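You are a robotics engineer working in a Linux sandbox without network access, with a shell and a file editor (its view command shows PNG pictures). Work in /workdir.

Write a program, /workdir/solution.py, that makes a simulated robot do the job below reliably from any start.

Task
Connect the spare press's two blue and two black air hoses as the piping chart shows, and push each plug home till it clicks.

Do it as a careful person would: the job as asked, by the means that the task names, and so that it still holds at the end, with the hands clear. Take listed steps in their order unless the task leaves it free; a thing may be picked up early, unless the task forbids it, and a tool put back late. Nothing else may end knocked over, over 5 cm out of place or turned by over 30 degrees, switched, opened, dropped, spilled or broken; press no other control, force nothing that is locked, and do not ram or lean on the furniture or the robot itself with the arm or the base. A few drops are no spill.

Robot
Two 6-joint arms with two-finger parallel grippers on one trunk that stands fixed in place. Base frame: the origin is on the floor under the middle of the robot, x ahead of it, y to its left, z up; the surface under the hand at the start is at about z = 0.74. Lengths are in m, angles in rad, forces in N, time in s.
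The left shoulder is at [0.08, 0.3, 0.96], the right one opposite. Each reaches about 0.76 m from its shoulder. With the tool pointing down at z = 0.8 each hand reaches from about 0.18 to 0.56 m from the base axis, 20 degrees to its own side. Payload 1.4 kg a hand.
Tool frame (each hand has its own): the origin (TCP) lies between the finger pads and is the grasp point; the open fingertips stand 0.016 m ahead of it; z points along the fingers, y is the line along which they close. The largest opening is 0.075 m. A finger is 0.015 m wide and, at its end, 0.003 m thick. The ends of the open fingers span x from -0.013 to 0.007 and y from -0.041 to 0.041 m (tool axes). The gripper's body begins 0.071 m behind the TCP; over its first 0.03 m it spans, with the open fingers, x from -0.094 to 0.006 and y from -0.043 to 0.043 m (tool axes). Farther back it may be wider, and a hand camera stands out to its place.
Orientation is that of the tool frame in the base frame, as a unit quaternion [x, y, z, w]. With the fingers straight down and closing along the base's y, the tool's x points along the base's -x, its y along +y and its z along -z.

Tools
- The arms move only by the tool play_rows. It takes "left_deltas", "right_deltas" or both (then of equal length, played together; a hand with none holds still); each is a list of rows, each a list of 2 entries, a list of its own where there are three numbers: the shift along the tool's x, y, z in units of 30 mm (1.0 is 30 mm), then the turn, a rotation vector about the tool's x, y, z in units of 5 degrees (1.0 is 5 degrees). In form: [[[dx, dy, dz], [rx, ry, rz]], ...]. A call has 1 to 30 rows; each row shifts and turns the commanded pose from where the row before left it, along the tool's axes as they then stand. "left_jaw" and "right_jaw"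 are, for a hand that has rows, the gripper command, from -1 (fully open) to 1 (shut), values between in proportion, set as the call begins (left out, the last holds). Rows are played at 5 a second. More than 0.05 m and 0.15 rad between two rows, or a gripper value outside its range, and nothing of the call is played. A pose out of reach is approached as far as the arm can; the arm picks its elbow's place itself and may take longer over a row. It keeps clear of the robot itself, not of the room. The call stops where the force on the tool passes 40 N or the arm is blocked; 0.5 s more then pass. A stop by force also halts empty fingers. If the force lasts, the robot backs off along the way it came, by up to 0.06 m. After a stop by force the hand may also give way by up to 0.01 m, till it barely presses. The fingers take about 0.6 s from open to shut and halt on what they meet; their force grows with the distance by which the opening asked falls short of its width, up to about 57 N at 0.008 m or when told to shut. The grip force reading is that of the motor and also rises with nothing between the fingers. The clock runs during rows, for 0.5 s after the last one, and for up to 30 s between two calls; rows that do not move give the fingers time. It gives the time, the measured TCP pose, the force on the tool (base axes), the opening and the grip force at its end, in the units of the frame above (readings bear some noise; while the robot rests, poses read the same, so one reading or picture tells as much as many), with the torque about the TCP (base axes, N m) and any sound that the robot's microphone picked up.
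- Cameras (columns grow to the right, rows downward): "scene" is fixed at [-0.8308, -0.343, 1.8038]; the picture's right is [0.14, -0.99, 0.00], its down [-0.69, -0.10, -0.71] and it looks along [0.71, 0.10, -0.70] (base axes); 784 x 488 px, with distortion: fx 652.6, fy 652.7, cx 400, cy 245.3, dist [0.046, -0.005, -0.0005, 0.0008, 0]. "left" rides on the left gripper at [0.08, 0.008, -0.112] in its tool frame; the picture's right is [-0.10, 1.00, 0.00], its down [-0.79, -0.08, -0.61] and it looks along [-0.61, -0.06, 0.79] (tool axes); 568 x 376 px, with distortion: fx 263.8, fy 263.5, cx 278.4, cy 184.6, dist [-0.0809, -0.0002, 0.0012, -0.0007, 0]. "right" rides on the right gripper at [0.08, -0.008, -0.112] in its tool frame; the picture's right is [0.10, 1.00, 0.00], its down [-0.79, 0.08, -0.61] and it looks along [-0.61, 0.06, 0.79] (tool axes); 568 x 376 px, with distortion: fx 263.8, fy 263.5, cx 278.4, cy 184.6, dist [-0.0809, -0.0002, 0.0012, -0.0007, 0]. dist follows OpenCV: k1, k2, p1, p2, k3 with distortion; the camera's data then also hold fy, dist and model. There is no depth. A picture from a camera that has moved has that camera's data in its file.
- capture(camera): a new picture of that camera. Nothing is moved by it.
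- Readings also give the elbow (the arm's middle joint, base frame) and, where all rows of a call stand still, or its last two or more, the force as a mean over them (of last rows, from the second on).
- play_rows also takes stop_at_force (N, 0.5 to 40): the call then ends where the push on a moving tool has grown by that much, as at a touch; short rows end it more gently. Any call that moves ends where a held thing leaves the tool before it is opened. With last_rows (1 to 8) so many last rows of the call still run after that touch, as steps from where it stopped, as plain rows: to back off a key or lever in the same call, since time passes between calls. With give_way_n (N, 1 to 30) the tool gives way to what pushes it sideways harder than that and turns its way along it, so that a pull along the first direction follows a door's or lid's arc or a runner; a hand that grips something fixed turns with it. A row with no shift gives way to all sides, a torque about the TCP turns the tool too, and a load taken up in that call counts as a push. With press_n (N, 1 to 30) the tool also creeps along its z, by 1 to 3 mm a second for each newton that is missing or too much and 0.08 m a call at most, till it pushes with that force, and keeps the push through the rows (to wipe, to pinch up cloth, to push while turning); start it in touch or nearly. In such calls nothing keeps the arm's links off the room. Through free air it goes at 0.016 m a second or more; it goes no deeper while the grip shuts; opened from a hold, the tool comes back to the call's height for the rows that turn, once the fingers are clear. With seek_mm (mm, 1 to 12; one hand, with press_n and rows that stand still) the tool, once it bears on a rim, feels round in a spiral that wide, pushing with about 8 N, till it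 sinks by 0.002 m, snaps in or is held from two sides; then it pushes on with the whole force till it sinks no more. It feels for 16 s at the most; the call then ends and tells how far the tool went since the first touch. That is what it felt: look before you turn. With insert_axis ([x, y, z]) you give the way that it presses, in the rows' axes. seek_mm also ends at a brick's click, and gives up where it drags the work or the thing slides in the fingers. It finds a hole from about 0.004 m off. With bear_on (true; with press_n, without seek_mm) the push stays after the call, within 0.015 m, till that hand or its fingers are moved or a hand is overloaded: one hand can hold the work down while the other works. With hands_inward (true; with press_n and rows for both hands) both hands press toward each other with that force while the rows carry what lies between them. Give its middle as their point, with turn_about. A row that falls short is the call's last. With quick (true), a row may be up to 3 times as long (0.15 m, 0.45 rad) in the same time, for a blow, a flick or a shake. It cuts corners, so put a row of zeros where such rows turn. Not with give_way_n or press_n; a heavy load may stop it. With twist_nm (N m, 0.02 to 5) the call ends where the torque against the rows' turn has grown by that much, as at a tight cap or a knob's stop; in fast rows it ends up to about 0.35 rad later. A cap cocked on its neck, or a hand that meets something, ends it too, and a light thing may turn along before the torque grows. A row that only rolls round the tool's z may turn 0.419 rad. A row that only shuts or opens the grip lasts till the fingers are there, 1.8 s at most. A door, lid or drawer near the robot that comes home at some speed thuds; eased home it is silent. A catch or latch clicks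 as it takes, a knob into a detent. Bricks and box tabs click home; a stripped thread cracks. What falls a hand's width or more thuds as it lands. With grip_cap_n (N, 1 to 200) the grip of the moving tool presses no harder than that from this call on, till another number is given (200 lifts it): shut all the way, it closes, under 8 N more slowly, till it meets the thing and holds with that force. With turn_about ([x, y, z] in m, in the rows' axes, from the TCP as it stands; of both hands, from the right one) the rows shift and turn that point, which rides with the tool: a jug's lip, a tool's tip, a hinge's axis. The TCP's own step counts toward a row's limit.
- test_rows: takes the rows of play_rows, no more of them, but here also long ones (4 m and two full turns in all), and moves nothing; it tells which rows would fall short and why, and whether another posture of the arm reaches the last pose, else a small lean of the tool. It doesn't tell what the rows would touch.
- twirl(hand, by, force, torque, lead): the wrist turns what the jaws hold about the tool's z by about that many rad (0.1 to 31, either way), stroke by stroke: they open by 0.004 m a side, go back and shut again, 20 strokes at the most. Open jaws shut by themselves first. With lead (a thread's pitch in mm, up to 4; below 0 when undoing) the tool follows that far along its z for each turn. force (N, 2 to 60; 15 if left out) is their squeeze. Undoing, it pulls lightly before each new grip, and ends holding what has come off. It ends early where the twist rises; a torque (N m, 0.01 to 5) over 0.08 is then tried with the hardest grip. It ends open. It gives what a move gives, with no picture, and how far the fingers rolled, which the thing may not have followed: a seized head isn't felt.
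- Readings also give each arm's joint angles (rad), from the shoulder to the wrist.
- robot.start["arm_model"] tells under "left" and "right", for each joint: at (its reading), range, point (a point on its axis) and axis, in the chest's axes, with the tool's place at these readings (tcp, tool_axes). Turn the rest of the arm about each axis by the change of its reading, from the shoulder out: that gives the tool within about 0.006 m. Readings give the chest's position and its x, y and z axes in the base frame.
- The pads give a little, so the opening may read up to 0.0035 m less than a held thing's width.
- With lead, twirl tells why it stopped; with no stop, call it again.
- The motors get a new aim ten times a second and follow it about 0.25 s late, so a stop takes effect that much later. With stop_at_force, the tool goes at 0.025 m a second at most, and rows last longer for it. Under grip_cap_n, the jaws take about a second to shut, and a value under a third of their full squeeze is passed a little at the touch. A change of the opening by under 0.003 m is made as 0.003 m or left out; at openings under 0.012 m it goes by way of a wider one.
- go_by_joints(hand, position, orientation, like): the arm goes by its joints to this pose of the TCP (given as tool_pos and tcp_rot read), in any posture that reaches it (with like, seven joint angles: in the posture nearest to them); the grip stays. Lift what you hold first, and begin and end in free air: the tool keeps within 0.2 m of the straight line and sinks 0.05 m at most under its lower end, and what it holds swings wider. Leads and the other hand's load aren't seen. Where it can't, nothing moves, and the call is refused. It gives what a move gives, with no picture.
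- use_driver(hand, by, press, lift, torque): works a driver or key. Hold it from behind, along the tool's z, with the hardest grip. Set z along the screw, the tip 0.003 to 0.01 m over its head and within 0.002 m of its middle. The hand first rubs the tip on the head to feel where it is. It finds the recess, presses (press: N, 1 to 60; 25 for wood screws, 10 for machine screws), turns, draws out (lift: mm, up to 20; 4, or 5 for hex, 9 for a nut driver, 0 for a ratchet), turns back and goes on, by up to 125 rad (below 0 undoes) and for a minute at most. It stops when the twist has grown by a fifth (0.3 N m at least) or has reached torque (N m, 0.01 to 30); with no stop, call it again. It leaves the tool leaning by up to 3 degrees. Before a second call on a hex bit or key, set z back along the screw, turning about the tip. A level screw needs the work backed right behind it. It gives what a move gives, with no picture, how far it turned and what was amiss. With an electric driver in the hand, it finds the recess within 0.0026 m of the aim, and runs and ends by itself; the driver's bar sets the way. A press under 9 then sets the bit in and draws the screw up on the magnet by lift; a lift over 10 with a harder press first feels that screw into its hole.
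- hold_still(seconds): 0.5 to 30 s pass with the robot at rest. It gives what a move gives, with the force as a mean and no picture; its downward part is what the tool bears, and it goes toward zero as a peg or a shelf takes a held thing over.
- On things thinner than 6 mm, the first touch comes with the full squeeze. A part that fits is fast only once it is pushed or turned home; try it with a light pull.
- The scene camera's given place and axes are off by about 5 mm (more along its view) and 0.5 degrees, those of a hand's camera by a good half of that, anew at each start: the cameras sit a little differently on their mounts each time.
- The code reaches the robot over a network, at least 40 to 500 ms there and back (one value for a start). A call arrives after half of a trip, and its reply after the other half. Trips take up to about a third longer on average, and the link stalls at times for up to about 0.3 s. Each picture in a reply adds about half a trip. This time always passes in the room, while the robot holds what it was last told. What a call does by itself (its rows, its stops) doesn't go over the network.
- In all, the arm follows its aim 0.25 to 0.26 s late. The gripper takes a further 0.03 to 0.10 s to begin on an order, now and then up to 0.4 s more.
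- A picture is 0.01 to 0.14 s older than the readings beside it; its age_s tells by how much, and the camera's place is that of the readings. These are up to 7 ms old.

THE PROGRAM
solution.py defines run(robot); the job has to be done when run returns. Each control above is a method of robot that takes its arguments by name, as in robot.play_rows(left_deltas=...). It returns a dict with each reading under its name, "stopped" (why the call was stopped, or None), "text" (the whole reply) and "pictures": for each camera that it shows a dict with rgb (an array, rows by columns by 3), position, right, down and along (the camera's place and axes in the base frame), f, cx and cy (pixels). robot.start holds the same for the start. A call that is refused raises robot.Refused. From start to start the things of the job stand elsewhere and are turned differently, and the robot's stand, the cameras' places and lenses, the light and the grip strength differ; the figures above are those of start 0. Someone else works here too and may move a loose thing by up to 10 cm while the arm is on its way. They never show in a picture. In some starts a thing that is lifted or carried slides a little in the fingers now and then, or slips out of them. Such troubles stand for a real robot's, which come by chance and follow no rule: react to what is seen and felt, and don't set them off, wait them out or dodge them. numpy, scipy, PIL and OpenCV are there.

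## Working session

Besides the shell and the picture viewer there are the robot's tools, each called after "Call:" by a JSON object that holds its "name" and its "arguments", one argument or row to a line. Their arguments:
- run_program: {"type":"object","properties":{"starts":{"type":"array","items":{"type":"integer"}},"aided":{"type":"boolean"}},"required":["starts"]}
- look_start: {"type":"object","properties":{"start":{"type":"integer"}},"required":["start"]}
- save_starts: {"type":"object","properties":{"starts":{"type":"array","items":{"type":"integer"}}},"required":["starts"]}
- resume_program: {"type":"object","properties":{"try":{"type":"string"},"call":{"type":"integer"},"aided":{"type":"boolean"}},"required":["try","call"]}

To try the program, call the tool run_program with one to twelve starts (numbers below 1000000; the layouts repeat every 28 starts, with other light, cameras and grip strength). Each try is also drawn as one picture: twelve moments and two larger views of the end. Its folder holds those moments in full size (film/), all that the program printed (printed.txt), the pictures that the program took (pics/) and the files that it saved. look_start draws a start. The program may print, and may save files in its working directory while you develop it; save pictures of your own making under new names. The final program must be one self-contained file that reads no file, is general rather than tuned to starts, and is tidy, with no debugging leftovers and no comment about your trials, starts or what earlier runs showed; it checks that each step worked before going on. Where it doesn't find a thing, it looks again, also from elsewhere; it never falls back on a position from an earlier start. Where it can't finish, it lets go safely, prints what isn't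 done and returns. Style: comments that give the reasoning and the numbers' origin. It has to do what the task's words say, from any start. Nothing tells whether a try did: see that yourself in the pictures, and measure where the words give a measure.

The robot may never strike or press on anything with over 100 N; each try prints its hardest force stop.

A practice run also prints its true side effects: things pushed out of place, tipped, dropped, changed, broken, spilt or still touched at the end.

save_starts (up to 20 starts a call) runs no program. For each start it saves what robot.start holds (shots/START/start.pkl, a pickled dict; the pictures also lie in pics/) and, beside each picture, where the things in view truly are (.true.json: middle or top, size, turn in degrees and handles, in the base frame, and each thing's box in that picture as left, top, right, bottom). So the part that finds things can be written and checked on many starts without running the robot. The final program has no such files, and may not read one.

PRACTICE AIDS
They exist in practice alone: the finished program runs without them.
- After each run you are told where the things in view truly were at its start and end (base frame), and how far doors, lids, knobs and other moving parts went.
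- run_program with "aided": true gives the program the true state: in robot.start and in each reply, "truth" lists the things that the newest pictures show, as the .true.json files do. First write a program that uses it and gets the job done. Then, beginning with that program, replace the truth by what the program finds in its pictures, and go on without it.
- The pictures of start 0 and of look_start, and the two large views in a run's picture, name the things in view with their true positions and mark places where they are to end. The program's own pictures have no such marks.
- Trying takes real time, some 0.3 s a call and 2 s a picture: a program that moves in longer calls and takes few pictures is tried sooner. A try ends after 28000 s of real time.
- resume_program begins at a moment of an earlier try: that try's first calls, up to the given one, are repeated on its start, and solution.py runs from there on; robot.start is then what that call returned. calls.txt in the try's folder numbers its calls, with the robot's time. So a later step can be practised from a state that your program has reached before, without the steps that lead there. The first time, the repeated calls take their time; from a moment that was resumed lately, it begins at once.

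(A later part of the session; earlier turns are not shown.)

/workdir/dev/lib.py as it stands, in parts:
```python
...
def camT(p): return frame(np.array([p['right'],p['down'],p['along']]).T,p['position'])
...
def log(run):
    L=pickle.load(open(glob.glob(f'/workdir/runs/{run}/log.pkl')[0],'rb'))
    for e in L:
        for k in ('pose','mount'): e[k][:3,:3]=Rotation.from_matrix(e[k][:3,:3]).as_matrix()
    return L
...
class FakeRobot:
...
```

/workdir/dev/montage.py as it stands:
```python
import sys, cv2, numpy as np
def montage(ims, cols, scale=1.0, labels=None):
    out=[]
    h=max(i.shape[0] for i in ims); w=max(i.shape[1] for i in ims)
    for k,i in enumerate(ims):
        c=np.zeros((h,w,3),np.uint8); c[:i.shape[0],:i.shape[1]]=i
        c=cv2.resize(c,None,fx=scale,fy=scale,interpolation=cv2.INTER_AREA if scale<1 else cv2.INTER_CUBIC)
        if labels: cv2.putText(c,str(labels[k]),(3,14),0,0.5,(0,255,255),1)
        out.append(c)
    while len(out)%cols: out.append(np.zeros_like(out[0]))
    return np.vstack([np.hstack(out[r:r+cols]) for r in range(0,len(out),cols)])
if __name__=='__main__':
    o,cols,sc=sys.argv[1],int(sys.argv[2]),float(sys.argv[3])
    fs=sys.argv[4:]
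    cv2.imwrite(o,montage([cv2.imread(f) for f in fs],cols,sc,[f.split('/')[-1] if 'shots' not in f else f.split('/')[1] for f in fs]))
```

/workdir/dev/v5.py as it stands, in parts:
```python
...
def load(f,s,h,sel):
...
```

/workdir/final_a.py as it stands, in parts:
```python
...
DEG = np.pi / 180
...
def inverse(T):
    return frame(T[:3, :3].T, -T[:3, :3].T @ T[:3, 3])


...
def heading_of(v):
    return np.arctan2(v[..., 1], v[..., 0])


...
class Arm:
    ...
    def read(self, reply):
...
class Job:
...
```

Call:
{"name": "run_program", "arguments": {
  "starts": [200,201,202,203,204,205,206,207,208,209,210,211],
  "aided": false
}}

```text
start 200: the program ran to its end; ended at 2093 s after 1243 calls; force stops 0; side effects: none; picture: runs/076_start200/film.png
truly, at the start (base frame, m): blue air hose middle [0.313, -0.256, 0.746]; blue hose plug middle [0.205, -0.295, 0.747], turned -73.0 degrees; blue hose plug middle [0.2, -0.256, 0.747], turned -66.0 degrees; blue air hose middle [0.518, -0.182, 0.749]; blue hose plug middle [0.589, -0.102, 0.747], turned -35.0 degrees; blue hose plug middle [0.613, -0.13, 0.748], turned -53.0 degrees; black air hose middle [0.388, 0.409, 0.744]; black hose plug middle [0.5, 0.43, 0.747], turned 87.0 degrees; black hose plug middle [0.5, 0.388, 0.747], turned 79.0 degrees; black air hose middle [0.368, 0.28, 0.744]; black hose plug middle [0.466, 0.337, 0.747], turned 107.0 degrees; black hose plug middle [0.479, 0.298, 0.747], turned 99.0 degrees; spare press middle [0.506, 0.043, 0.787], turned -98.0 degrees
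truly, at the end (base frame, m): blue air hose middle [0.36, 0.181, 0.771]; blue hose plug middle [0.448, 0.103, 0.786], turned -100.0 degrees; blue hose plug middle [0.466, 0.23, 0.786], turned 80.0 degrees; blue air hose middle [0.348, -0.014, 0.768]; blue hose plug middle [0.443, 0.068, 0.786], turned -93.0 degrees; blue hose plug middle [0.415, -0.124, 0.786], turned -104.0 degrees; black air hose middle [0.332, -0.01, 0.773]; black hose plug middle [0.421, -0.085, 0.786], turned 80.0 degrees; black hose plug middle [0.433, 0.001, 0.787], turned 60.0 degrees; black air hose middle [0.36, 0.127, 0.766]; black hose plug middle [0.438, 0.037, 0.785], turned 72.0 degrees; black hose plug middle [0.46, 0.19, 0.785], turned 84.0 degrees
All eight plugs have clicked home.

start 201: the program ran to its end; ended at 1317 s after 755 calls; force stops 0; side effects: none; picture: runs/076_start201/film.png
truly, at the start (base frame, m): blue air hose middle [-0.079, -0.532, 0.745]; blue hose plug middle [-0.179, -0.479, 0.747], turned -131.0 degrees; blue air hose middle [0.045, -0.657, 0.744]; blue hose plug middle [0.003, -0.552, 0.747], turned -171.0 degrees; blue hose plug middle [0.044, -0.544, 0.747], turned -179.0 degrees; black air hose middle [0.493, -0.056, 0.744]; black hose plug middle [0.587, -0.12, 0.747], turned 42.0 degrees; black hose plug middle [0.557, -0.15, 0.747], turned 34.0 degrees; black air hose middle [0.392, -0.084, 0.744]; black hose plug middle [0.486, -0.148, 0.747], turned 42.0 degrees; black hose plug middle [0.456, -0.177, 0.747], turned 34.0 degrees; spare press middle [0.325, -0.383, 0.787], turned -128.0 degrees; piping chart middle [0.483, -0.569, 0.873], turned -143.0 degrees
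truly, at the end (base frame, m): blue air hose middle [0.26, -0.233, 0.779]; blue hose plug middle [0.318, -0.332, 0.786], turned 61.0 degrees; blue hose plug middle [0.375, -0.218, 0.786], turned 64.0 degrees; blue air hose middle [0.183, -0.411, 0.778]; blue hose plug middle [0.213, -0.537, 0.786], turned 57.0 degrees; blue hose plug middle [0.302, -0.363, 0.786], turned 66.0 degrees; black air hose middle [0.158, -0.42, 0.783]; black hose plug middle [0.231, -0.502, 0.786], turned 61.0 degrees; black hose plug middle [0.271, -0.424, 0.786], turned 64.0 degrees; black air hose middle [0.24, -0.283, 0.773]; black hose plug middle [0.287, -0.392, 0.785], turned 56.0 degrees; black hose plug middle [0.357, -0.254, 0.785], turned 65.0 degrees; spare press middle [0.357, -0.41, 0.787], turned -117.0 degrees; piping chart middle [0.506, -0.584, 0.873], turned -137.0 degrees
All eight plugs have clicked home.

start 202: the program ran to its end; ended at 4685 s after 2428 calls; force stops 0; side effects: none; picture: runs/076_start202/film.png
truly, at the start (base frame, m): blue air hose middle [0.333, -0.343, 0.744]; blue hose plug middle [0.22, -0.352, 0.747], turned -99.0 degrees; blue hose plug middle [0.224, -0.311, 0.747], turned -106.0 degrees; blue air hose middle [0.445, -0.302, 0.744]; blue hose plug middle [0.338, -0.264, 0.747], turned -123.0 degrees; blue hose plug middle [0.359, -0.228, 0.747], turned -131.0 degrees; black air hose middle [0.388, 0.409, 0.744]; black hose plug middle [0.5, 0.43, 0.747], turned 87.0 degrees; black hose plug middle [0.5, 0.389, 0.747], turned 80.0 degrees; black air hose middle [0.356, 0.318, 0.744]; black hose plug middle [0.469, 0.329, 0.747], turned 82.0 degrees; black hose plug middle [0.466, 0.287, 0.747], turned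 74.0 degrees; spare press middle [0.495, 0.034, 0.787], turned -96.0 degrees
truly, at the end (base frame, m): blue air hose middle [0.258, -0.156, 0.745]; blue hose plug middle [0.402, -0.117, 0.747], turned 89.0 degrees; blue hose plug middle [0.267, -0.306, 0.747], turned 5.0 degrees; blue air hose middle [0.333, -0.038, 0.765]; blue hose plug middle [0.413, -0.139, 0.785], turned 76.0 degrees; blue hose plug middle [0.431, 0.054, 0.786], turned 89.0 degrees; black air hose middle [0.33, -0.044, 0.772]; black hose plug middle [0.417, -0.102, 0.786], turned 89.0 degrees; black hose plug middle [0.425, -0.012, 0.787], turned 83.0 degrees; black air hose middle [0.344, 0.106, 0.768]; black hose plug middle [0.428, 0.023, 0.785], turned 77.0 degrees; black hose plug middle [0.442, 0.177, 0.785], turned 88.0 degrees
Setback: the plug sits badly in the fingers
Setback: there is no room for the hand
Setback: the plug is not where it was
Setback: there is no room for the hand
Setback: there is no room for the hand
Setback: the plug does not go into port 4
Not done: blue plug in port LEFT A, blue plug in port 1

start 203: the program ran to its end; ended at 2050 s after 1205 calls; force stops 0; side effects: none; picture: runs/076_start203/film.png
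truly, at the start (base frame, m): blue air hose middle [0.337, -0.285, 0.744]; blue hose plug middle [0.229, -0.32, 0.747], turned -87.0 degrees; blue hose plug middle [0.224, -0.279, 0.747], turned -93.0 degrees; blue air hose middle [0.415, -0.319, 0.748]; blue hose plug middle [0.31, -0.363, 0.747], turned -80.0 degrees; blue hose plug middle [0.304, -0.327, 0.747], turned -81.0 degrees; black air hose middle [0.268, 0.375, 0.746]; black hose plug middle [0.369, 0.427, 0.747], turned 104.0 degrees; black hose plug middle [0.38, 0.388, 0.747], turned 96.0 degrees; black air hose middle [0.295, 0.311, 0.744]; black hose plug middle [0.405, 0.338, 0.747], turned 90.0 degrees; black hose plug middle [0.407, 0.297, 0.747], turned 83.0 degrees; spare press middle [0.49, 0.014, 0.787], turned -77.0 degrees
truly, at the end (base frame, m): blue air hose middle [0.359, -0.101, 0.772]; blue hose plug middle [0.418, 0.014, 0.786], turned -74.0 degrees; blue hose plug middle [0.461, -0.176, 0.786], turned -82.0 degrees; blue air hose middle [0.303, 0.088, 0.775]; blue hose plug middle [0.41, 0.048, 0.786], turned 102.0 degrees; blue hose plug middle [0.381, 0.173, 0.786], turned 104.0 degrees; black air hose middle [0.32, 0.038, 0.767]; black hose plug middle [0.39, 0.133, 0.785], turned -74.0 degrees; black hose plug middle [0.425, -0.018, 0.785], turned -81.0 degrees; black air hose middle [0.336, -0.128, 0.776]; black hose plug middle [0.433, -0.052, 0.786], turned 103.0 degrees; black hose plug middle [0.452, -0.138, 0.786], turned 100.0 degrees
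Setback: the fingers rest on something
All eight plugs have clicked home.

start 204: the program ran to its end; ended at 1780 s after 1174 calls; force stops 0; side effects: none; picture: runs/076_start204/film.png
truly, at the start (base frame, m): blue air hose middle [0.319, -0.382, 0.744]; blue hose plug middle [0.207, -0.37, 0.747], turned -110.0 degrees; blue hose plug middle [0.219, -0.33, 0.747], turned -118.0 degrees; blue air hose middle [0.44, -0.367, 0.744]; blue hose plug middle [0.341, -0.312, 0.747], turned -132.0 degrees; blue hose plug middle [0.367, -0.28, 0.747], turned -140.0 degrees; black air hose middle [0.271, 0.371, 0.746]; black hose plug middle [0.251, 0.492, 0.747], turned 171.0 degrees; black hose plug middle [0.354, 0.461, 0.747], turned 138.0 degrees; black air hose middle [0.372, 0.323, 0.749]; black hose plug middle [0.482, 0.356, 0.747], turned 105.0 degrees; black hose plug middle [0.484, 0.315, 0.747], turned 105.0 degrees; spare press middle [0.53, 0.024, 0.787], turned -94.0 degrees
truly, at the end (base frame, m): blue air hose middle [0.37, -0.045, 0.778]; blue hose plug middle [0.447, -0.149, 0.785], turned 78.0 degrees; blue hose plug middle [0.461, 0.045, 0.786], turned 89.0 degrees; blue air hose middle [0.373, 0.148, 0.775]; blue hose plug middle [0.464, 0.08, 0.786], turned 85.0 degrees; blue hose plug middle [0.474, 0.208, 0.786], turned 87.0 degrees; black air hose middle [0.351, -0.065, 0.776]; black hose plug middle [0.45, -0.111, 0.786], turned 84.0 degrees; black hose plug middle [0.457, -0.022, 0.786], turned 87.0 degrees; black air hose middle [0.372, 0.098, 0.77]; black hose plug middle [0.459, 0.013, 0.786], turned 77.0 degrees; black hose plug middle [0.47, 0.167, 0.785], turned 86.0 degrees
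Setback: the plug sits badly in the fingers
Setback: the plug sits badly in the fingers
All eight plugs have clicked home.

start 205: the program ran to its end; ended at 1612 s after 974 calls; force stops 0; side effects: none; picture: runs/076_start205/film.png
truly, at the start (base frame, m): blue air hose middle [0.397, 0.055, 0.744]; blue hose plug middle [0.314, -0.021, 0.747], turned -60.0 degrees; blue hose plug middle [0.293, 0.013, 0.747], turned -68.0 degrees; blue air hose middle [0.365, 0.192, 0.744]; blue hose plug middle [0.359, 0.079, 0.747], turned -16.0 degrees; blue hose plug middle [0.319, 0.089, 0.747], turned -25.0 degrees; spare press middle [0.239, 0.46, 0.787], turned -53.0 degrees; piping chart middle [0.443, 0.583, 0.873], turned -45.0 degrees
truly, at the end (base frame, m): blue air hose middle [0.173, 0.337, 0.776]; blue hose plug middle [0.294, 0.291, 0.786], turned 113.0 degrees; blue hose plug middle [0.201, 0.462, 0.786], turned 122.0 degrees; blue air hose middle [0.071, 0.502, 0.779]; blue hose plug middle [0.185, 0.494, 0.786], turned 117.0 degrees; blue hose plug middle [0.123, 0.606, 0.786], turned 120.0 degrees; black air hose middle [0.164, 0.316, 0.781]; black hose plug middle [0.275, 0.326, 0.786], turned 114.0 degrees; black hose plug middle [0.234, 0.403, 0.786], turned 120.0 degrees; black air hose middle [0.101, 0.458, 0.771]; black hose plug middle [0.217, 0.434, 0.785], turned 113.0 degrees; black hose plug middle [0.143, 0.57, 0.785], turned 121.0 degrees; spare press middle [0.271, 0.482, 0.787], turned -61.0 degrees; piping chart middle [0.452, 0.587, 0.873], turned -48.0 degrees
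All eight plugs have clicked home.

start 206: the program ran to its end; ended at 3770 s after 1890 calls; force stops 0; side effects: none; picture: runs/076_start206/film.png
truly, at the start (base frame, m): blue air hose middle [0.307, -0.311, 0.744]; blue hose plug middle [0.212, -0.373, 0.747], turned -71.0 degrees; blue hose plug middle [0.198, -0.335, 0.747], turned -78.0 degrees; blue air hose middle [0.387, -0.285, 0.747]; blue hose plug middle [0.295, -0.355, 0.747], turned -66.0 degrees; blue hose plug middle [0.28, -0.314, 0.747], turned -77.0 degrees; black air hose middle [0.388, 0.409, 0.744]; black hose plug middle [0.5, 0.43, 0.747], turned 87.0 degrees; black hose plug middle [0.5, 0.389, 0.747], turned 80.0 degrees; black air hose middle [0.26, 0.288, 0.744]; black hose plug middle [0.373, 0.299, 0.747], turned 82.0 degrees; black hose plug middle [0.369, 0.257, 0.747], turned 74.0 degrees; spare press middle [0.5, -0.011, 0.787], turned -87.0 degrees
truly, at the end (base frame, m): blue air hose middle [0.337, -0.13, 0.762]; blue hose plug middle [0.44, -0.193, 0.785], turned 84.0 degrees; blue air hose middle [0.227, 0.2, 0.756]; black air hose middle [0.335, -0.126, 0.767]; black hose plug middle [0.438, -0.154, 0.785], turned 88.0 degrees; black air hose middle [0.332, 0.042, 0.775]
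Setback: the hose is not where it was
Setback: the hose is not where it was
Setback: the hose is not where it was
Setback: the hose is not where it was
Setback: the hose is not where it was
Setback: the hose is not where it was
Setback: the hose is not where it was
Setback: the hose is not where it was
Setback: the hose is not where it was
Setback: the hose is not where it was
Setback: the hose is not where it was
Setback: the hose is not where it was
Setback: the hose is not where it was
Setback: the hose is not where it was
Setback: the hose is not where it was
Setback: the hose is not where it was
Setback: the hose is not where it was
Setback: the fingers hold no hose, or more than one
Setback: a plug was heard to pop out
Setback: the hose is not where it was
Setback: the plug is not where it was
Setback: there is no room for the hand
Setback: the hose is not where it was
Setback: the fingers hold no hose, or more than one
Not done: blue plug in port 2, blue plug in port 1

start 207: the program ran to its end; ended at 1780 s after 882 calls; force stops 0; side effects: none; picture: runs/076_start207/film.png
truly, at the start (base frame, m): blue air hose middle [0.36, 0.161, 0.744]; blue hose plug middle [0.293, 0.07, 0.747], turned -50.0 degrees; blue hose plug middle [0.264, 0.101, 0.747], turned -58.0 degrees; blue air hose middle [0.501, 0.175, 0.745]; blue hose plug middle [0.412, 0.107, 0.747], turned -66.0 degrees; blue hose plug middle [0.395, 0.139, 0.747], turned -69.0 degrees; black air hose middle [-0.058, 0.516, 0.744]; black hose plug middle [-0.004, 0.616, 0.747], turned 137.0 degrees; black hose plug middle [0.03, 0.589, 0.747], turned 129.0 degrees; black air hose middle [-0.025, 0.577, 0.748]; black hose plug middle [0.028, 0.676, 0.747], turned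 138.0 degrees; black hose plug middle [0.061, 0.652, 0.747], turned 132.0 degrees; spare press middle [0.245, 0.467, 0.787], turned -54.0 degrees; piping chart middle [0.455, 0.575, 0.873], turned -42.0 degrees
truly, at the end (base frame, m): blue air hose middle [0.073, 0.509, 0.778]; blue hose plug middle [0.187, 0.497, 0.786], turned 115.0 degrees; blue hose plug middle [0.129, 0.611, 0.785], turned 119.0 degrees; blue air hose middle [0.172, 0.34, 0.778]; blue hose plug middle [0.292, 0.292, 0.786], turned 111.0 degrees; blue hose plug middle [0.203, 0.465, 0.786], turned 121.0 degrees; black air hose middle [0.165, 0.315, 0.784]; black hose plug middle [0.274, 0.327, 0.786], turned 115.0 degrees; black hose plug middle [0.234, 0.405, 0.786], turned 119.0 degrees; black air hose middle [0.102, 0.463, 0.773]; black hose plug middle [0.218, 0.437, 0.785], turned 110.0 degrees; black hose plug middle [0.147, 0.575, 0.785], turned 120.0 degrees; spare press middle [0.273, 0.483, 0.787], turned -63.0 degrees; piping chart middle [0.473, 0.584, 0.873], turned -46.0 degrees
All eight plugs have clicked home.

start 208: the program ran to its end; ended at 1421 s after 750 calls; force stops 0; side effects: none; picture: runs/076_start208/film.png
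truly, at the start (base frame, m): blue air hose middle [-0.042, -0.516, 0.745]; blue hose plug middle [-0.157, -0.52, 0.747], turned -100.0 degrees; blue hose plug middle [-0.149, -0.479, 0.747], turned -108.0 degrees; blue air hose middle [0.048, -0.619, 0.747]; blue hose plug middle [-0.048, -0.557, 0.747], turned -138.0 degrees; blue hose plug middle [-0.005, -0.516, 0.752], turned -150.0 degrees; black air hose middle [0.493, -0.057, 0.746]; black hose plug middle [0.588, -0.12, 0.747], turned 43.0 degrees; black hose plug middle [0.559, -0.148, 0.747], turned 35.0 degrees; black air hose middle [0.4, -0.035, 0.744]; black hose plug middle [0.473, -0.122, 0.747], turned 25.0 degrees; black hose plug middle [0.436, -0.142, 0.747], turned 19.0 degrees; spare press middle [0.322, -0.415, 0.787], turned -134.0 degrees; piping chart middle [0.467, -0.553, 0.873], turned -135.0 degrees
truly, at the end (base frame, m): blue air hose middle [0.172, -0.415, 0.776]; blue hose plug middle [0.181, -0.54, 0.786], turned 46.0 degrees; blue hose plug middle [0.299, -0.385, 0.786], turned 56.0 degrees; blue air hose middle [0.282, -0.249, 0.779]; blue hose plug middle [0.32, -0.357, 0.785], turned 47.0 degrees; blue hose plug middle [0.398, -0.255, 0.786], turned 54.0 degrees; black air hose middle [0.148, -0.414, 0.782]; black hose plug middle [0.205, -0.509, 0.786], turned 50.0 degrees; black hose plug middle [0.258, -0.439, 0.786], turned 55.0 degrees; black air hose middle [0.252, -0.294, 0.773]; black hose plug middle [0.279, -0.41, 0.785], turned 46.0 degrees; black hose plug middle [0.373, -0.287, 0.785], turned 55.0 degrees; spare press middle [0.345, -0.44, 0.787], turned -127.0 degrees; piping chart middle [0.48, -0.557, 0.873], turned -131.0 degrees
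All eight plugs have clicked home.

start 209: the program ran to its end; ended at 1707 s after 943 calls; force stops 0; side effects: none; picture: runs/076_start209/film.png
truly, at the start (base frame, m): blue air hose middle [0.359, 0.106, 0.744]; blue hose plug middle [0.292, 0.014, 0.747], turned -49.0 degrees; blue hose plug middle [0.263, 0.046, 0.747], turned -57.0 degrees; blue air hose middle [0.449, 0.292, 0.748]; blue hose plug middle [0.435, 0.18, 0.747], turned -20.0 degrees; blue hose plug middle [0.394, 0.194, 0.748], turned -31.0 degrees; black air hose middle [-0.085, 0.635, 0.744]; black hose plug middle [-0.021, 0.729, 0.747], turned 133.0 degrees; black hose plug middle [0.008, 0.699, 0.747], turned 125.0 degrees; black air hose middle [-0.031, 0.554, 0.744]; black hose plug middle [0.042, 0.641, 0.747], turned 126.0 degrees; black hose plug middle [0.068, 0.608, 0.747], turned 118.0 degrees; spare press middle [0.247, 0.447, 0.787], turned -49.0 degrees; piping chart middle [0.459, 0.595, 0.873], turned -44.0 degrees
truly, at the end (base frame, m): blue air hose middle [0.077, 0.45, 0.77]; blue hose plug middle [0.108, 0.559, 0.785], turned -46.0 degrees; blue hose plug middle [0.191, 0.463, 0.786], turned -52.0 degrees; blue air hose middle [0.213, 0.308, 0.777]; blue hose plug middle [0.341, 0.288, 0.786], turned 124.0 degrees; blue hose plug middle [0.214, 0.436, 0.786], turned 133.0 degrees; black air hose middle [0.214, 0.28, 0.782]; black hose plug middle [0.316, 0.318, 0.786], turned 129.0 degrees; black hose plug middle [0.258, 0.385, 0.786], turned 132.0 degrees; black air hose middle [0.117, 0.411, 0.77]; black hose plug middle [0.235, 0.412, 0.785], turned 123.0 degrees; black hose plug middle [0.134, 0.529, 0.785], turned 133.0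 degrees; spare press middle [0.278, 0.47, 0.787], turned -49.0 degrees; piping chart middle [0.459, 0.595, 0.873], turned -44.0 degrees
All eight plugs have clicked home.

start 210: the program ran to its end; ended at 1783 s after 1082 calls; force stops 0; side effects: air hose blue2 is still touched; picture: runs/076_start210/film.png
truly, at the start (base frame, m): blue air hose middle [-0.002, -0.52, 0.747]; blue hose plug middle [-0.102, -0.465, 0.747], turned -132.0 degrees; blue hose plug middle [-0.074, -0.436, 0.747], turned -140.0 degrees; blue air hose middle [0.037, -0.56, 0.747]; blue hose plug middle [-0.066, -0.509, 0.747], turned -131.0 degrees; blue hose plug middle [-0.038, -0.479, 0.747], turned -138.0 degrees; black air hose middle [0.493, -0.056, 0.744]; black hose plug middle [0.587, -0.12, 0.747], turned 42.0 degrees; black hose plug middle [0.557, -0.15, 0.747], turned 34.0 degrees; black air hose middle [0.386, -0.106, 0.744]; black hose plug middle [0.489, -0.154, 0.747], turned 52.0 degrees; black hose plug middle [0.465, -0.187, 0.747], turned 44.0 degrees; spare press middle [0.275, -0.437, 0.787], turned -129.0 degrees; piping chart middle [0.441, -0.594, 0.873], turned -135.0 degrees
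truly, at the end (base frame, m): blue air hose middle [0.133, -0.436, 0.777]; blue hose plug middle [0.144, -0.563, 0.786], turned 49.0 degrees; blue hose plug middle [0.255, -0.403, 0.786], turned 58.0 degrees; blue air hose middle [0.218, -0.267, 0.78]; blue hose plug middle [0.348, -0.269, 0.785], turned 53.0 degrees; blue hose plug middle [0.275, -0.374, 0.786], turned 48.0 degrees; black air hose middle [0.106, -0.437, 0.781]; black hose plug middle [0.166, -0.531, 0.786], turned 53.0 degrees; black hose plug middle [0.217, -0.459, 0.786], turned 57.0 degrees; black air hose middle [0.205, -0.314, 0.773]; black hose plug middle [0.237, -0.429, 0.785], turned 46.0 degrees; black hose plug middle [0.325, -0.302, 0.785], turned 58.0 degrees; spare press middle [0.304, -0.457, 0.787], turned -125.0 degrees; piping chart middle [0.443, -0.595, 0.873], turned -134.0 degrees
Setback: the plug does not go into port LEFT A
All eight plugs have clicked home.

start 211: the program ran to its end; ended at 1700 s after 1030 calls; force stops 0; side effects: none; picture: runs/076_start211/film.png
truly, at the start (base frame, m): blue air hose middle [0.334, -0.373, 0.744]; blue hose plug middle [0.227, -0.335, 0.747], turned -123.0 degrees; blue hose plug middle [0.248, -0.299, 0.747], turned -131.0 degrees; blue air hose middle [0.541, -0.354, 0.744]; blue hose plug middle [0.434, -0.316, 0.747], turned -122.0 degrees; blue hose plug middle [0.455, -0.28, 0.747], turned -130.0 degrees; black air hose middle [0.388, 0.409, 0.744]; black hose plug middle [0.5, 0.43, 0.747], turned 87.0 degrees; black hose plug middle [0.5, 0.388, 0.747], turned 79.0 degrees; black air hose middle [0.346, 0.262, 0.744]; black hose plug middle [0.441, 0.324, 0.747], turned 110.0 degrees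; black hose plug middle [0.457, 0.285, 0.747], turned 102.0 degrees; spare press middle [0.537, 0.003, 0.787], turned -91.0 degrees
truly, at the end (base frame, m): blue air hose middle [0.378, -0.074, 0.785]; blue hose plug middle [0.462, -0.173, 0.786], turned 83.0 degrees; blue hose plug middle [0.469, 0.021, 0.786], turned 92.0 degrees; blue air hose middle [0.368, 0.118, 0.781]; blue hose plug middle [0.474, 0.185, 0.786], turned -89.0 degrees; blue hose plug middle [0.47, 0.056, 0.785], turned -79.0 degrees; black air hose middle [0.363, -0.092, 0.776]; black hose plug middle [0.464, -0.134, 0.786], turned 86.0 degrees; black hose plug middle [0.467, -0.046, 0.786], turned 89.0 degrees; black air hose middle [0.378, 0.069, 0.773]; black hose plug middle [0.467, -0.011, 0.785], turned 82.0 degrees; black hose plug middle [0.473, 0.144, 0.785], turned 91.0 degrees
Setback: there is no room for the hand
Setback: the hose is not where it was
All eight plugs have clicked home.
```

```bash
cd /workdir; ls runs/076_start202 runs/076_start202/film; ls runs/076_start202/pics | wc -l; ls runs/076_start202/pics | head -5; head -c 1200 runs/076_start202/calls.txt; cat runs/076_start202/pics/$(ls runs/076_start202/pics | grep json | sed -n 20p)
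```

```text
runs/076_start202:
calls.txt
film
film.png
pics
printed.txt
solution.py

runs/076_start202/film:
00_0s.png
01_82s.png
02_224s.png
03_454s.png
04_780s.png
05_1203s.png
06_1646s.png
07_2495s.png
08_2914s.png
09_3400s.png
10_4182s.png
11_4685s.png
1006
000_left.json
000_left.png
000_right.json
000_right.png
000_scene.json
1 0.2 s capture
2 0.8 s capture
3 1.4 s capture
4 4.2 s go_by_joints
5 10.9 s play_rows
6 12.0 s go_by_joints
7 14.7 s play_rows
8 15.1 s capture
9 17.6 s play_rows
10 17.9 s capture
11 20.5 s play_rows
12 20.9 s capture
13 23.3 s play_rows
14 23.8 s capture
15 29.8 s play_rows
16 36.3 s play_rows
17 36.6 s capture
18 39.2 s play_rows
19 39.5 s capture
20 42.0 s play_rows
21 42.4 s capture
22 44.7 s play_rows
23 45.1 s capture
24 51.9 s play_rows
25 55.8 s play_rows
26 56.1 s capture
27 60.4 s play_rows
28 65.2 s play_rows
29 65.5 s capture
30 70.5 s play_rows
31 73.4 s play_rows
32 73.8 s capture
33 77.0 s play_rows
34 81.8 s play_rows
35 82.1 s capture
36 87.2 s play_rows
37 92.1 s play_rows
38 92.5 s capture
39 97.8 s play_rows
40 100.9 s play_rows
41 101.2 s capture
42 104.7 s play_rows
43 109.6 s play_rows
44 109.9 s capture
45 113.2 s play_rows
46 113.5 s capture
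47 126.0 s play_rows
48 127.7 s play_rows
49 128.1 s capture
50 129.7 s play_rows
51 131.0 s play_rows
52 132.3 s play_rows
53 132.6 s capture
54 134.3 s play_rows
55 135.5 s play_rows
56 136.8 s play_rows
57 137.9 s play_rows
58 138.9 s play_rows
59 140.0 s play_rows
60 141.1 s play_rows
61 142.2 s play_rows
62 143.{"position": [0.1949, -0.4557, 1.0779], "right": [-0.584, 0.8118, 0.0055], "down": [0.6673, 0.4762, 0.5727], "along": [0.4623, 0.3382, -0.8198], "f": 263.8, "cx": 278.4, "cy": 184.6, "fy": 263.5, "dist": [-0.0809, -0.0002, 0.0012, -0.0007, 0], "model": "radial", "age_s": 0.051}
```

View /workdir/runs/076_start202/film.png

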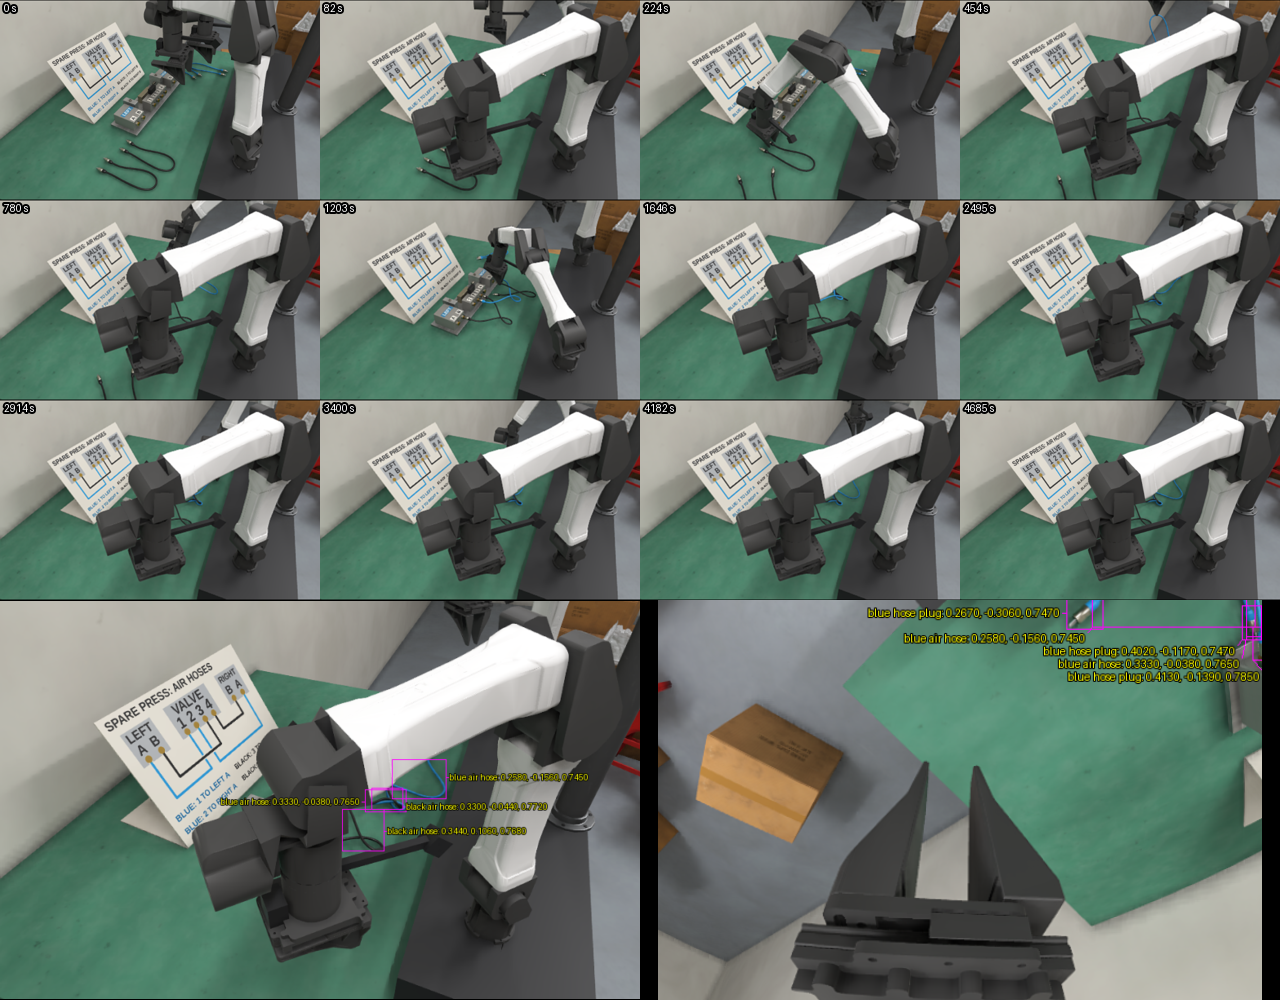

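View /workdir/runs/076_start206/film.png

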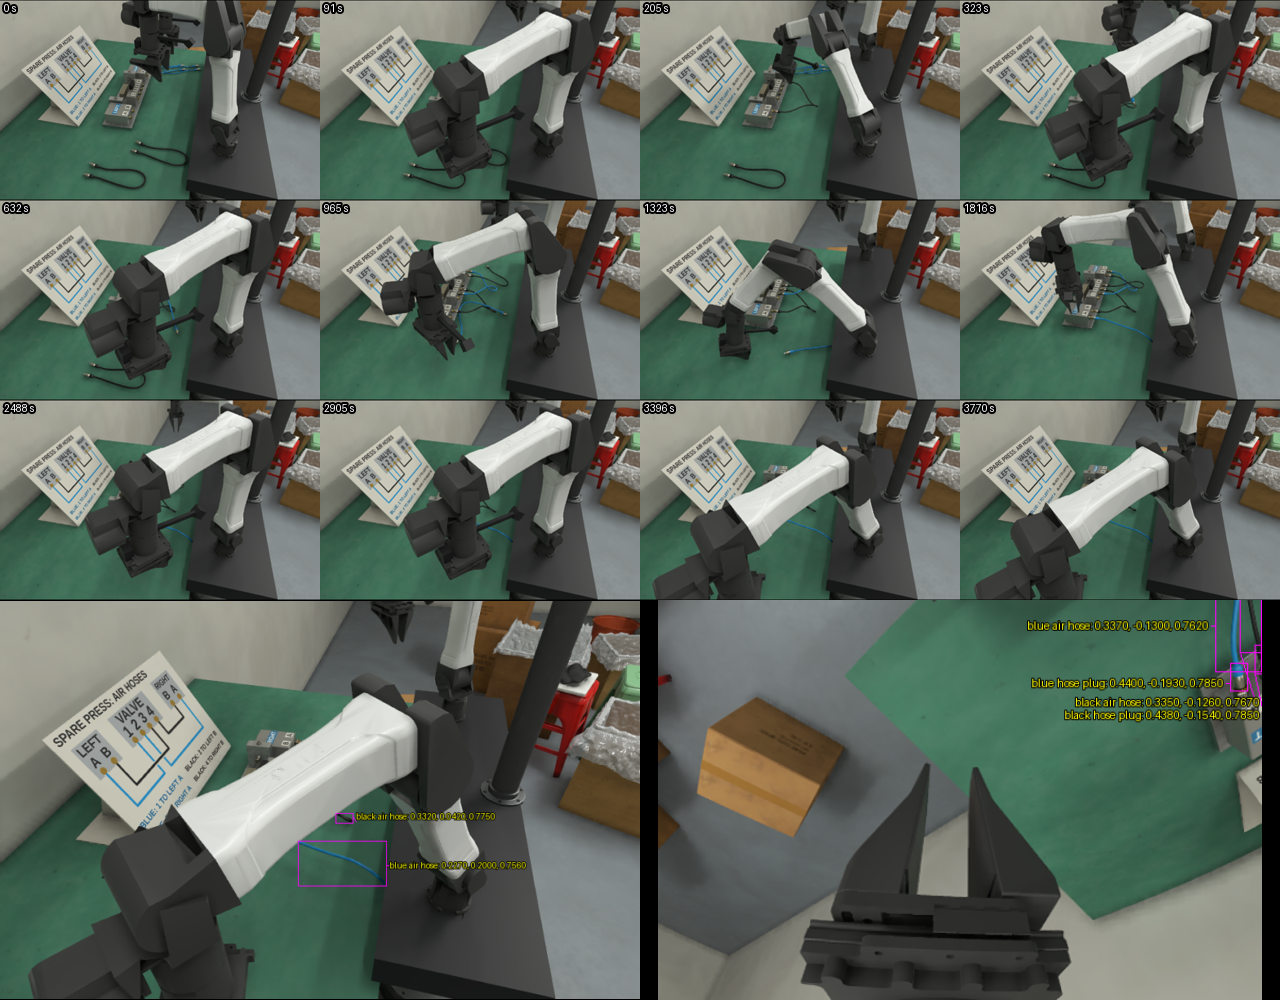

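View /workdir/runs/076_start210/film.png

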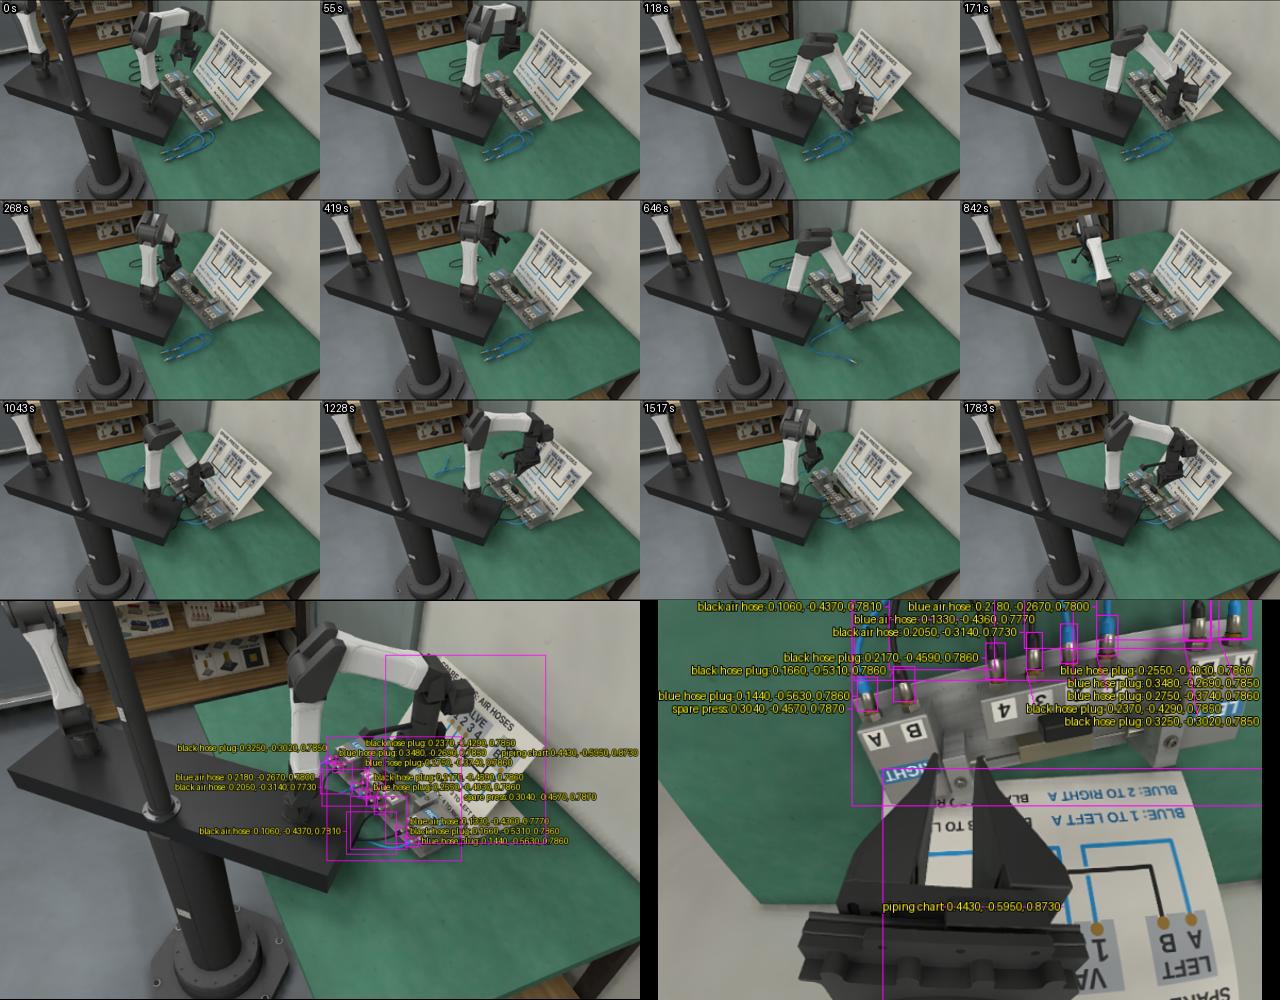

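```bash
cd /workdir && cat > dev/replay.py <<'EOF'
exec(open('/workdir/dev/lib.py').read())
# rebuilds the map of an unlogged run from its pictures; saves a log.pkl like the hook's
import os
from PIL import Image
def rebuild(run):
    calls=[l.split() for l in open(f'runs/{run}/calls.txt')];caps=[(int(c[0]),float(c[1])) for c in calls if c[3]=='capture']
    files=[f for f in sorted(glob.glob(f'runs/{run}/pics/*.json')) if not os.path.basename(f).startswith('000')]
    return caps,files
if __name__=='__main__':
    run=sys.argv[1];caps,files=rebuild(run);print(len(caps),len(files),files[:3],files[-1])
    job=Job(FakeRobot(0));b=job.bench;out=[];last=None
    for (n,t),f in zip(caps,files):
        p=json.load(open(f));h=f.split('_')[-1][:-5];T=camT(p)@inverse(b.arms[h].given_mount)
        out.append('%s%d:%s(%d,%d,%d|%d)'%('\n' if T[2,3]>.9 and (last is None or last<.9) else '',n,h[0],*(T[:3,3]*1e3),heading_of(-T[:3,0])/DEG));last=T[2,3]
    print(' '.join(out))
EOF
python3 dev/replay.py 076_start202 > /tmp/r202; head -1 /tmp/r202; python3 - <<'EOF'
import re
for l in open('/tmp/r202').read().split('\n')[1:]:
    it=l.split()
    if not it: continue
    hi=[x for x in it if int(x.split(',')[2].split('|')[0])>900];lo=[x for x in it if x not in hi]
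    print(it[0].split(':')[0],'scan',''.join(x.split(':')[1][0] for x in hi),'|',lo[1] if len(lo)>1 else lo,'...',len(lo),lo[-1] if lo else '')
EOF
```

```text
500 500 ['runs/076_start202/pics/001_left.json', 'runs/076_start202/pics/002_right.json', 'runs/076_start202/pics/003_left.json'] runs/076_start202/pics/998_right.json
1 scan lrlllllrrrrlrlrlrll | 53:l(301,433,790|25) ... 2 53:l(301,433,790|25)
80 scan l | 84:r(248,-57,789|26) ... 2 84:r(248,-57,789|26)
86 scan rrrrr | 120:r(338,-167,779|-70) ... 2 120:r(338,-167,779|-70)
122 scan l | ['124:r(340,-170,756|-70)'] ... 1 124:r(340,-170,756|-70)
128 scan l | 134:r(342,-171,756|-72) ... 2 134:r(342,-171,756|-72)
140 scan l | 143:r(391,-15,845|-4) ... 7 157:r(404,-10,797|-4)
160 scan l | 171:r(430,-13,800|-6) ... 10 198:l(450,293,818|-16)
200 scan lrlrlrrl | 225:l(276,-198,825|-101) ... 18 346:l(416,-21,805|-5)
348 scan lr | ['353:l(452,288,757|-14)'] ... 1 353:l(452,288,757|-14)
364 scan lr | 383:r(475,-461,790|-104) ... 2 383:r(475,-461,790|-104)
385 scan rrrrrr | 408:r(254,-289,774|-114) ... 3 410:r(256,-290,753|-113)
412 scan rrrr | 426:r(276,-278,779|78) ... 3 430:r(278,-277,756|77)
432 scan rrrrrr | 461:r(386,-202,816|-34) ... 5 477:l(455,288,797|-15)
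478 scan rrrr | 494:r(287,-270,778|77) ... 4 499:l(411,177,846|-8)
501 scan rrrrrr | 540:r(388,-203,780|-33) ... 5 554:l(410,177,795|-8)
557 scan rrrr | 585:r(251,-258,780|65) ... 5 594:r(255,-257,756|64)
597 scan rrrr | ['607:l(417,176,797|-9)'] ... 1 607:l(417,176,797|-9)
619 scan rr | 628:r(390,-199,781|-32) ... 5 638:l(419,175,796|-9)
642 scan rrrr | 659:r(285,-271,780|78) ... 3 661:r(285,-271,756|78)
664 scan rrrr | ['676:l(426,177,798|-8)'] ... 1 676:l(426,177,798|-8)
682 scan rr | 691:r(386,-190,779|-29) ... 5 700:l(430,177,798|-8)
703 scan rrrr | 747:r(285,-273,777|77) ... 4 751:r(285,-273,756|78)
753 scan rrrrrr | 792:r(388,-192,779|-28) ... 3 797:r(388,-191,755|-28)
800 scan lrrrr | 815:r(283,-275,779|80) ... 2 815:r(283,-275,779|80)
818 scan l | ['820:r(285,-275,756|79)'] ... 1 820:r(285,-275,756|79)
822 scan lrrrrrr | 872:r(267,-295,780|-82) ... 3 874:r(267,-297,755|-82)
876 scan lrrrr | 895:r(386,-276,780|118) ... 5 902:l(383,302,779|32)
904 scan rrrrrr | 929:r(262,-299,778|-86) ... 3 932:r(262,-298,755|-86)
935 scan rrrr | 972:r(387,-274,781|118) ... 3 974:r(390,-273,758|119)
976 scan rr | ['981:l(384,304,757|32)'] ... 1 981:l(384,304,757|32)
990 scan rrrr | 1031:r(267,-294,779|-83) ... 4 1037:l(386,304,798|32)
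1041 scan rrrr | 1057:r(387,-276,781|118) ... 4 1061:r(388,-276,758|118)
1063 scan rrr | ['1089:l(387,13,824|-8)'] ... 1 1089:l(387,13,824|-8)
1092 scan rrr | 1104:r(262,-294,779|-85) ... 5 1113:r(265,-296,756|-85)
1115 scan rrr | ['1158:l(393,15,796|-9)'] ... 1 1158:l(393,15,796|-9)
1174 scan r | 1179:r(388,-276,782|118) ... 3 1181:r(388,-273,758|119)
1185 scan rr | ['1193:l(394,13,801|-8)'] ... 1 1193:l(394,13,801|-8)
1201 scan rrrr | 1214:r(268,-292,780|-83) ... 4 1221:l(394,13,800|-9)
1224 scan rrrr | 1264:r(429,-205,779|-41) ... 3 1266:r(431,-203,755|-41)
1268 scan rrrrr | ['1305:l(401,14,801|-8)'] ... 1 1305:l(401,14,801|-8)
1307 scan r | 1311:r(267,-296,780|-91) ... 5 1325:l(408,17,798|-8)
1344 scan rrrr | 1355:l(409,17,801|-8) ... 4 1360:r(318,-289,756|95)
1369 scan r | ['1388:l(410,17,801|-8)'] ... 1 1388:l(410,17,801|-8)
1390 scan rrrrr | 1426:r(265,-291,780|-84) ... 3 1428:r(265,-293,755|-84)
1430 scan rrrr | 1442:r(388,-274,780|118) ... 2 1442:r(388,-274,780|118)
1454 scan l | ['1473:r(388,-272,757|119)'] ... 1 1473:r(388,-272,757|119)
1475 scan lrll | 1496:r(394,-373,787|40) ... 2 1496:r(394,-373,787|40)
1507 scan rrr | 1533:r(476,-350,786|-16) ... 2 1533:r(476,-350,786|-16)
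1535 scan rrrrr | 1587:r(233,-244,787|-84) ... 2 1587:r(233,-244,787|-84)
1589 scan rrrr | 1609:r(376,-307,779|58) ... 17 1686:r(395,-137,793|-5)
1697 scan rrrr | 1725:r(361,-266,778|-42) ... 14 1802:r(424,55,798|-4)
1804 scan rrlrl | 1818:l(294,558,789|91) ... 2 1818:l(294,558,789|91)
1829 scan lllllll | 1891:l(282,285,779|91) ... 7 1902:l(375,-113,794|-8)
1905 scan lrlrlrrl | 1957:l(245,318,781|77) ... 14 2029:l(400,-110,801|-7)
2031 scan llrlrl | ['2067:r(387,-61,819|21)'] ... 1 2067:r(387,-61,819|21)
2069 scan lrlrlrrl | 2128:r(386,-62,783|25) ... 3 2130:r(388,-62,763|25)
2133 scan rrrrr | 2172:r(305,-112,786|39) ... 2 2172:r(305,-112,786|39)
2174 scan rrrr | ['2194:r(352,-158,815|-79)'] ... 1 2194:r(352,-158,815|-79)
2215 scan rlrlrlllrllrlrl | 2306:r(319,-99,787|-53) ... 2 2306:r(319,-99,787|-53)
2308 scan rrrrr | ['2326:r(361,-144,816|-70)'] ... 1 2326:r(361,-144,816|-70)
2345 scan rlrlrlll | ['2370:r(356,-175,817|-61)'] ... 1 2370:r(356,-175,817|-61)
2389 scan lrlrlrr | [] ... 0 
```

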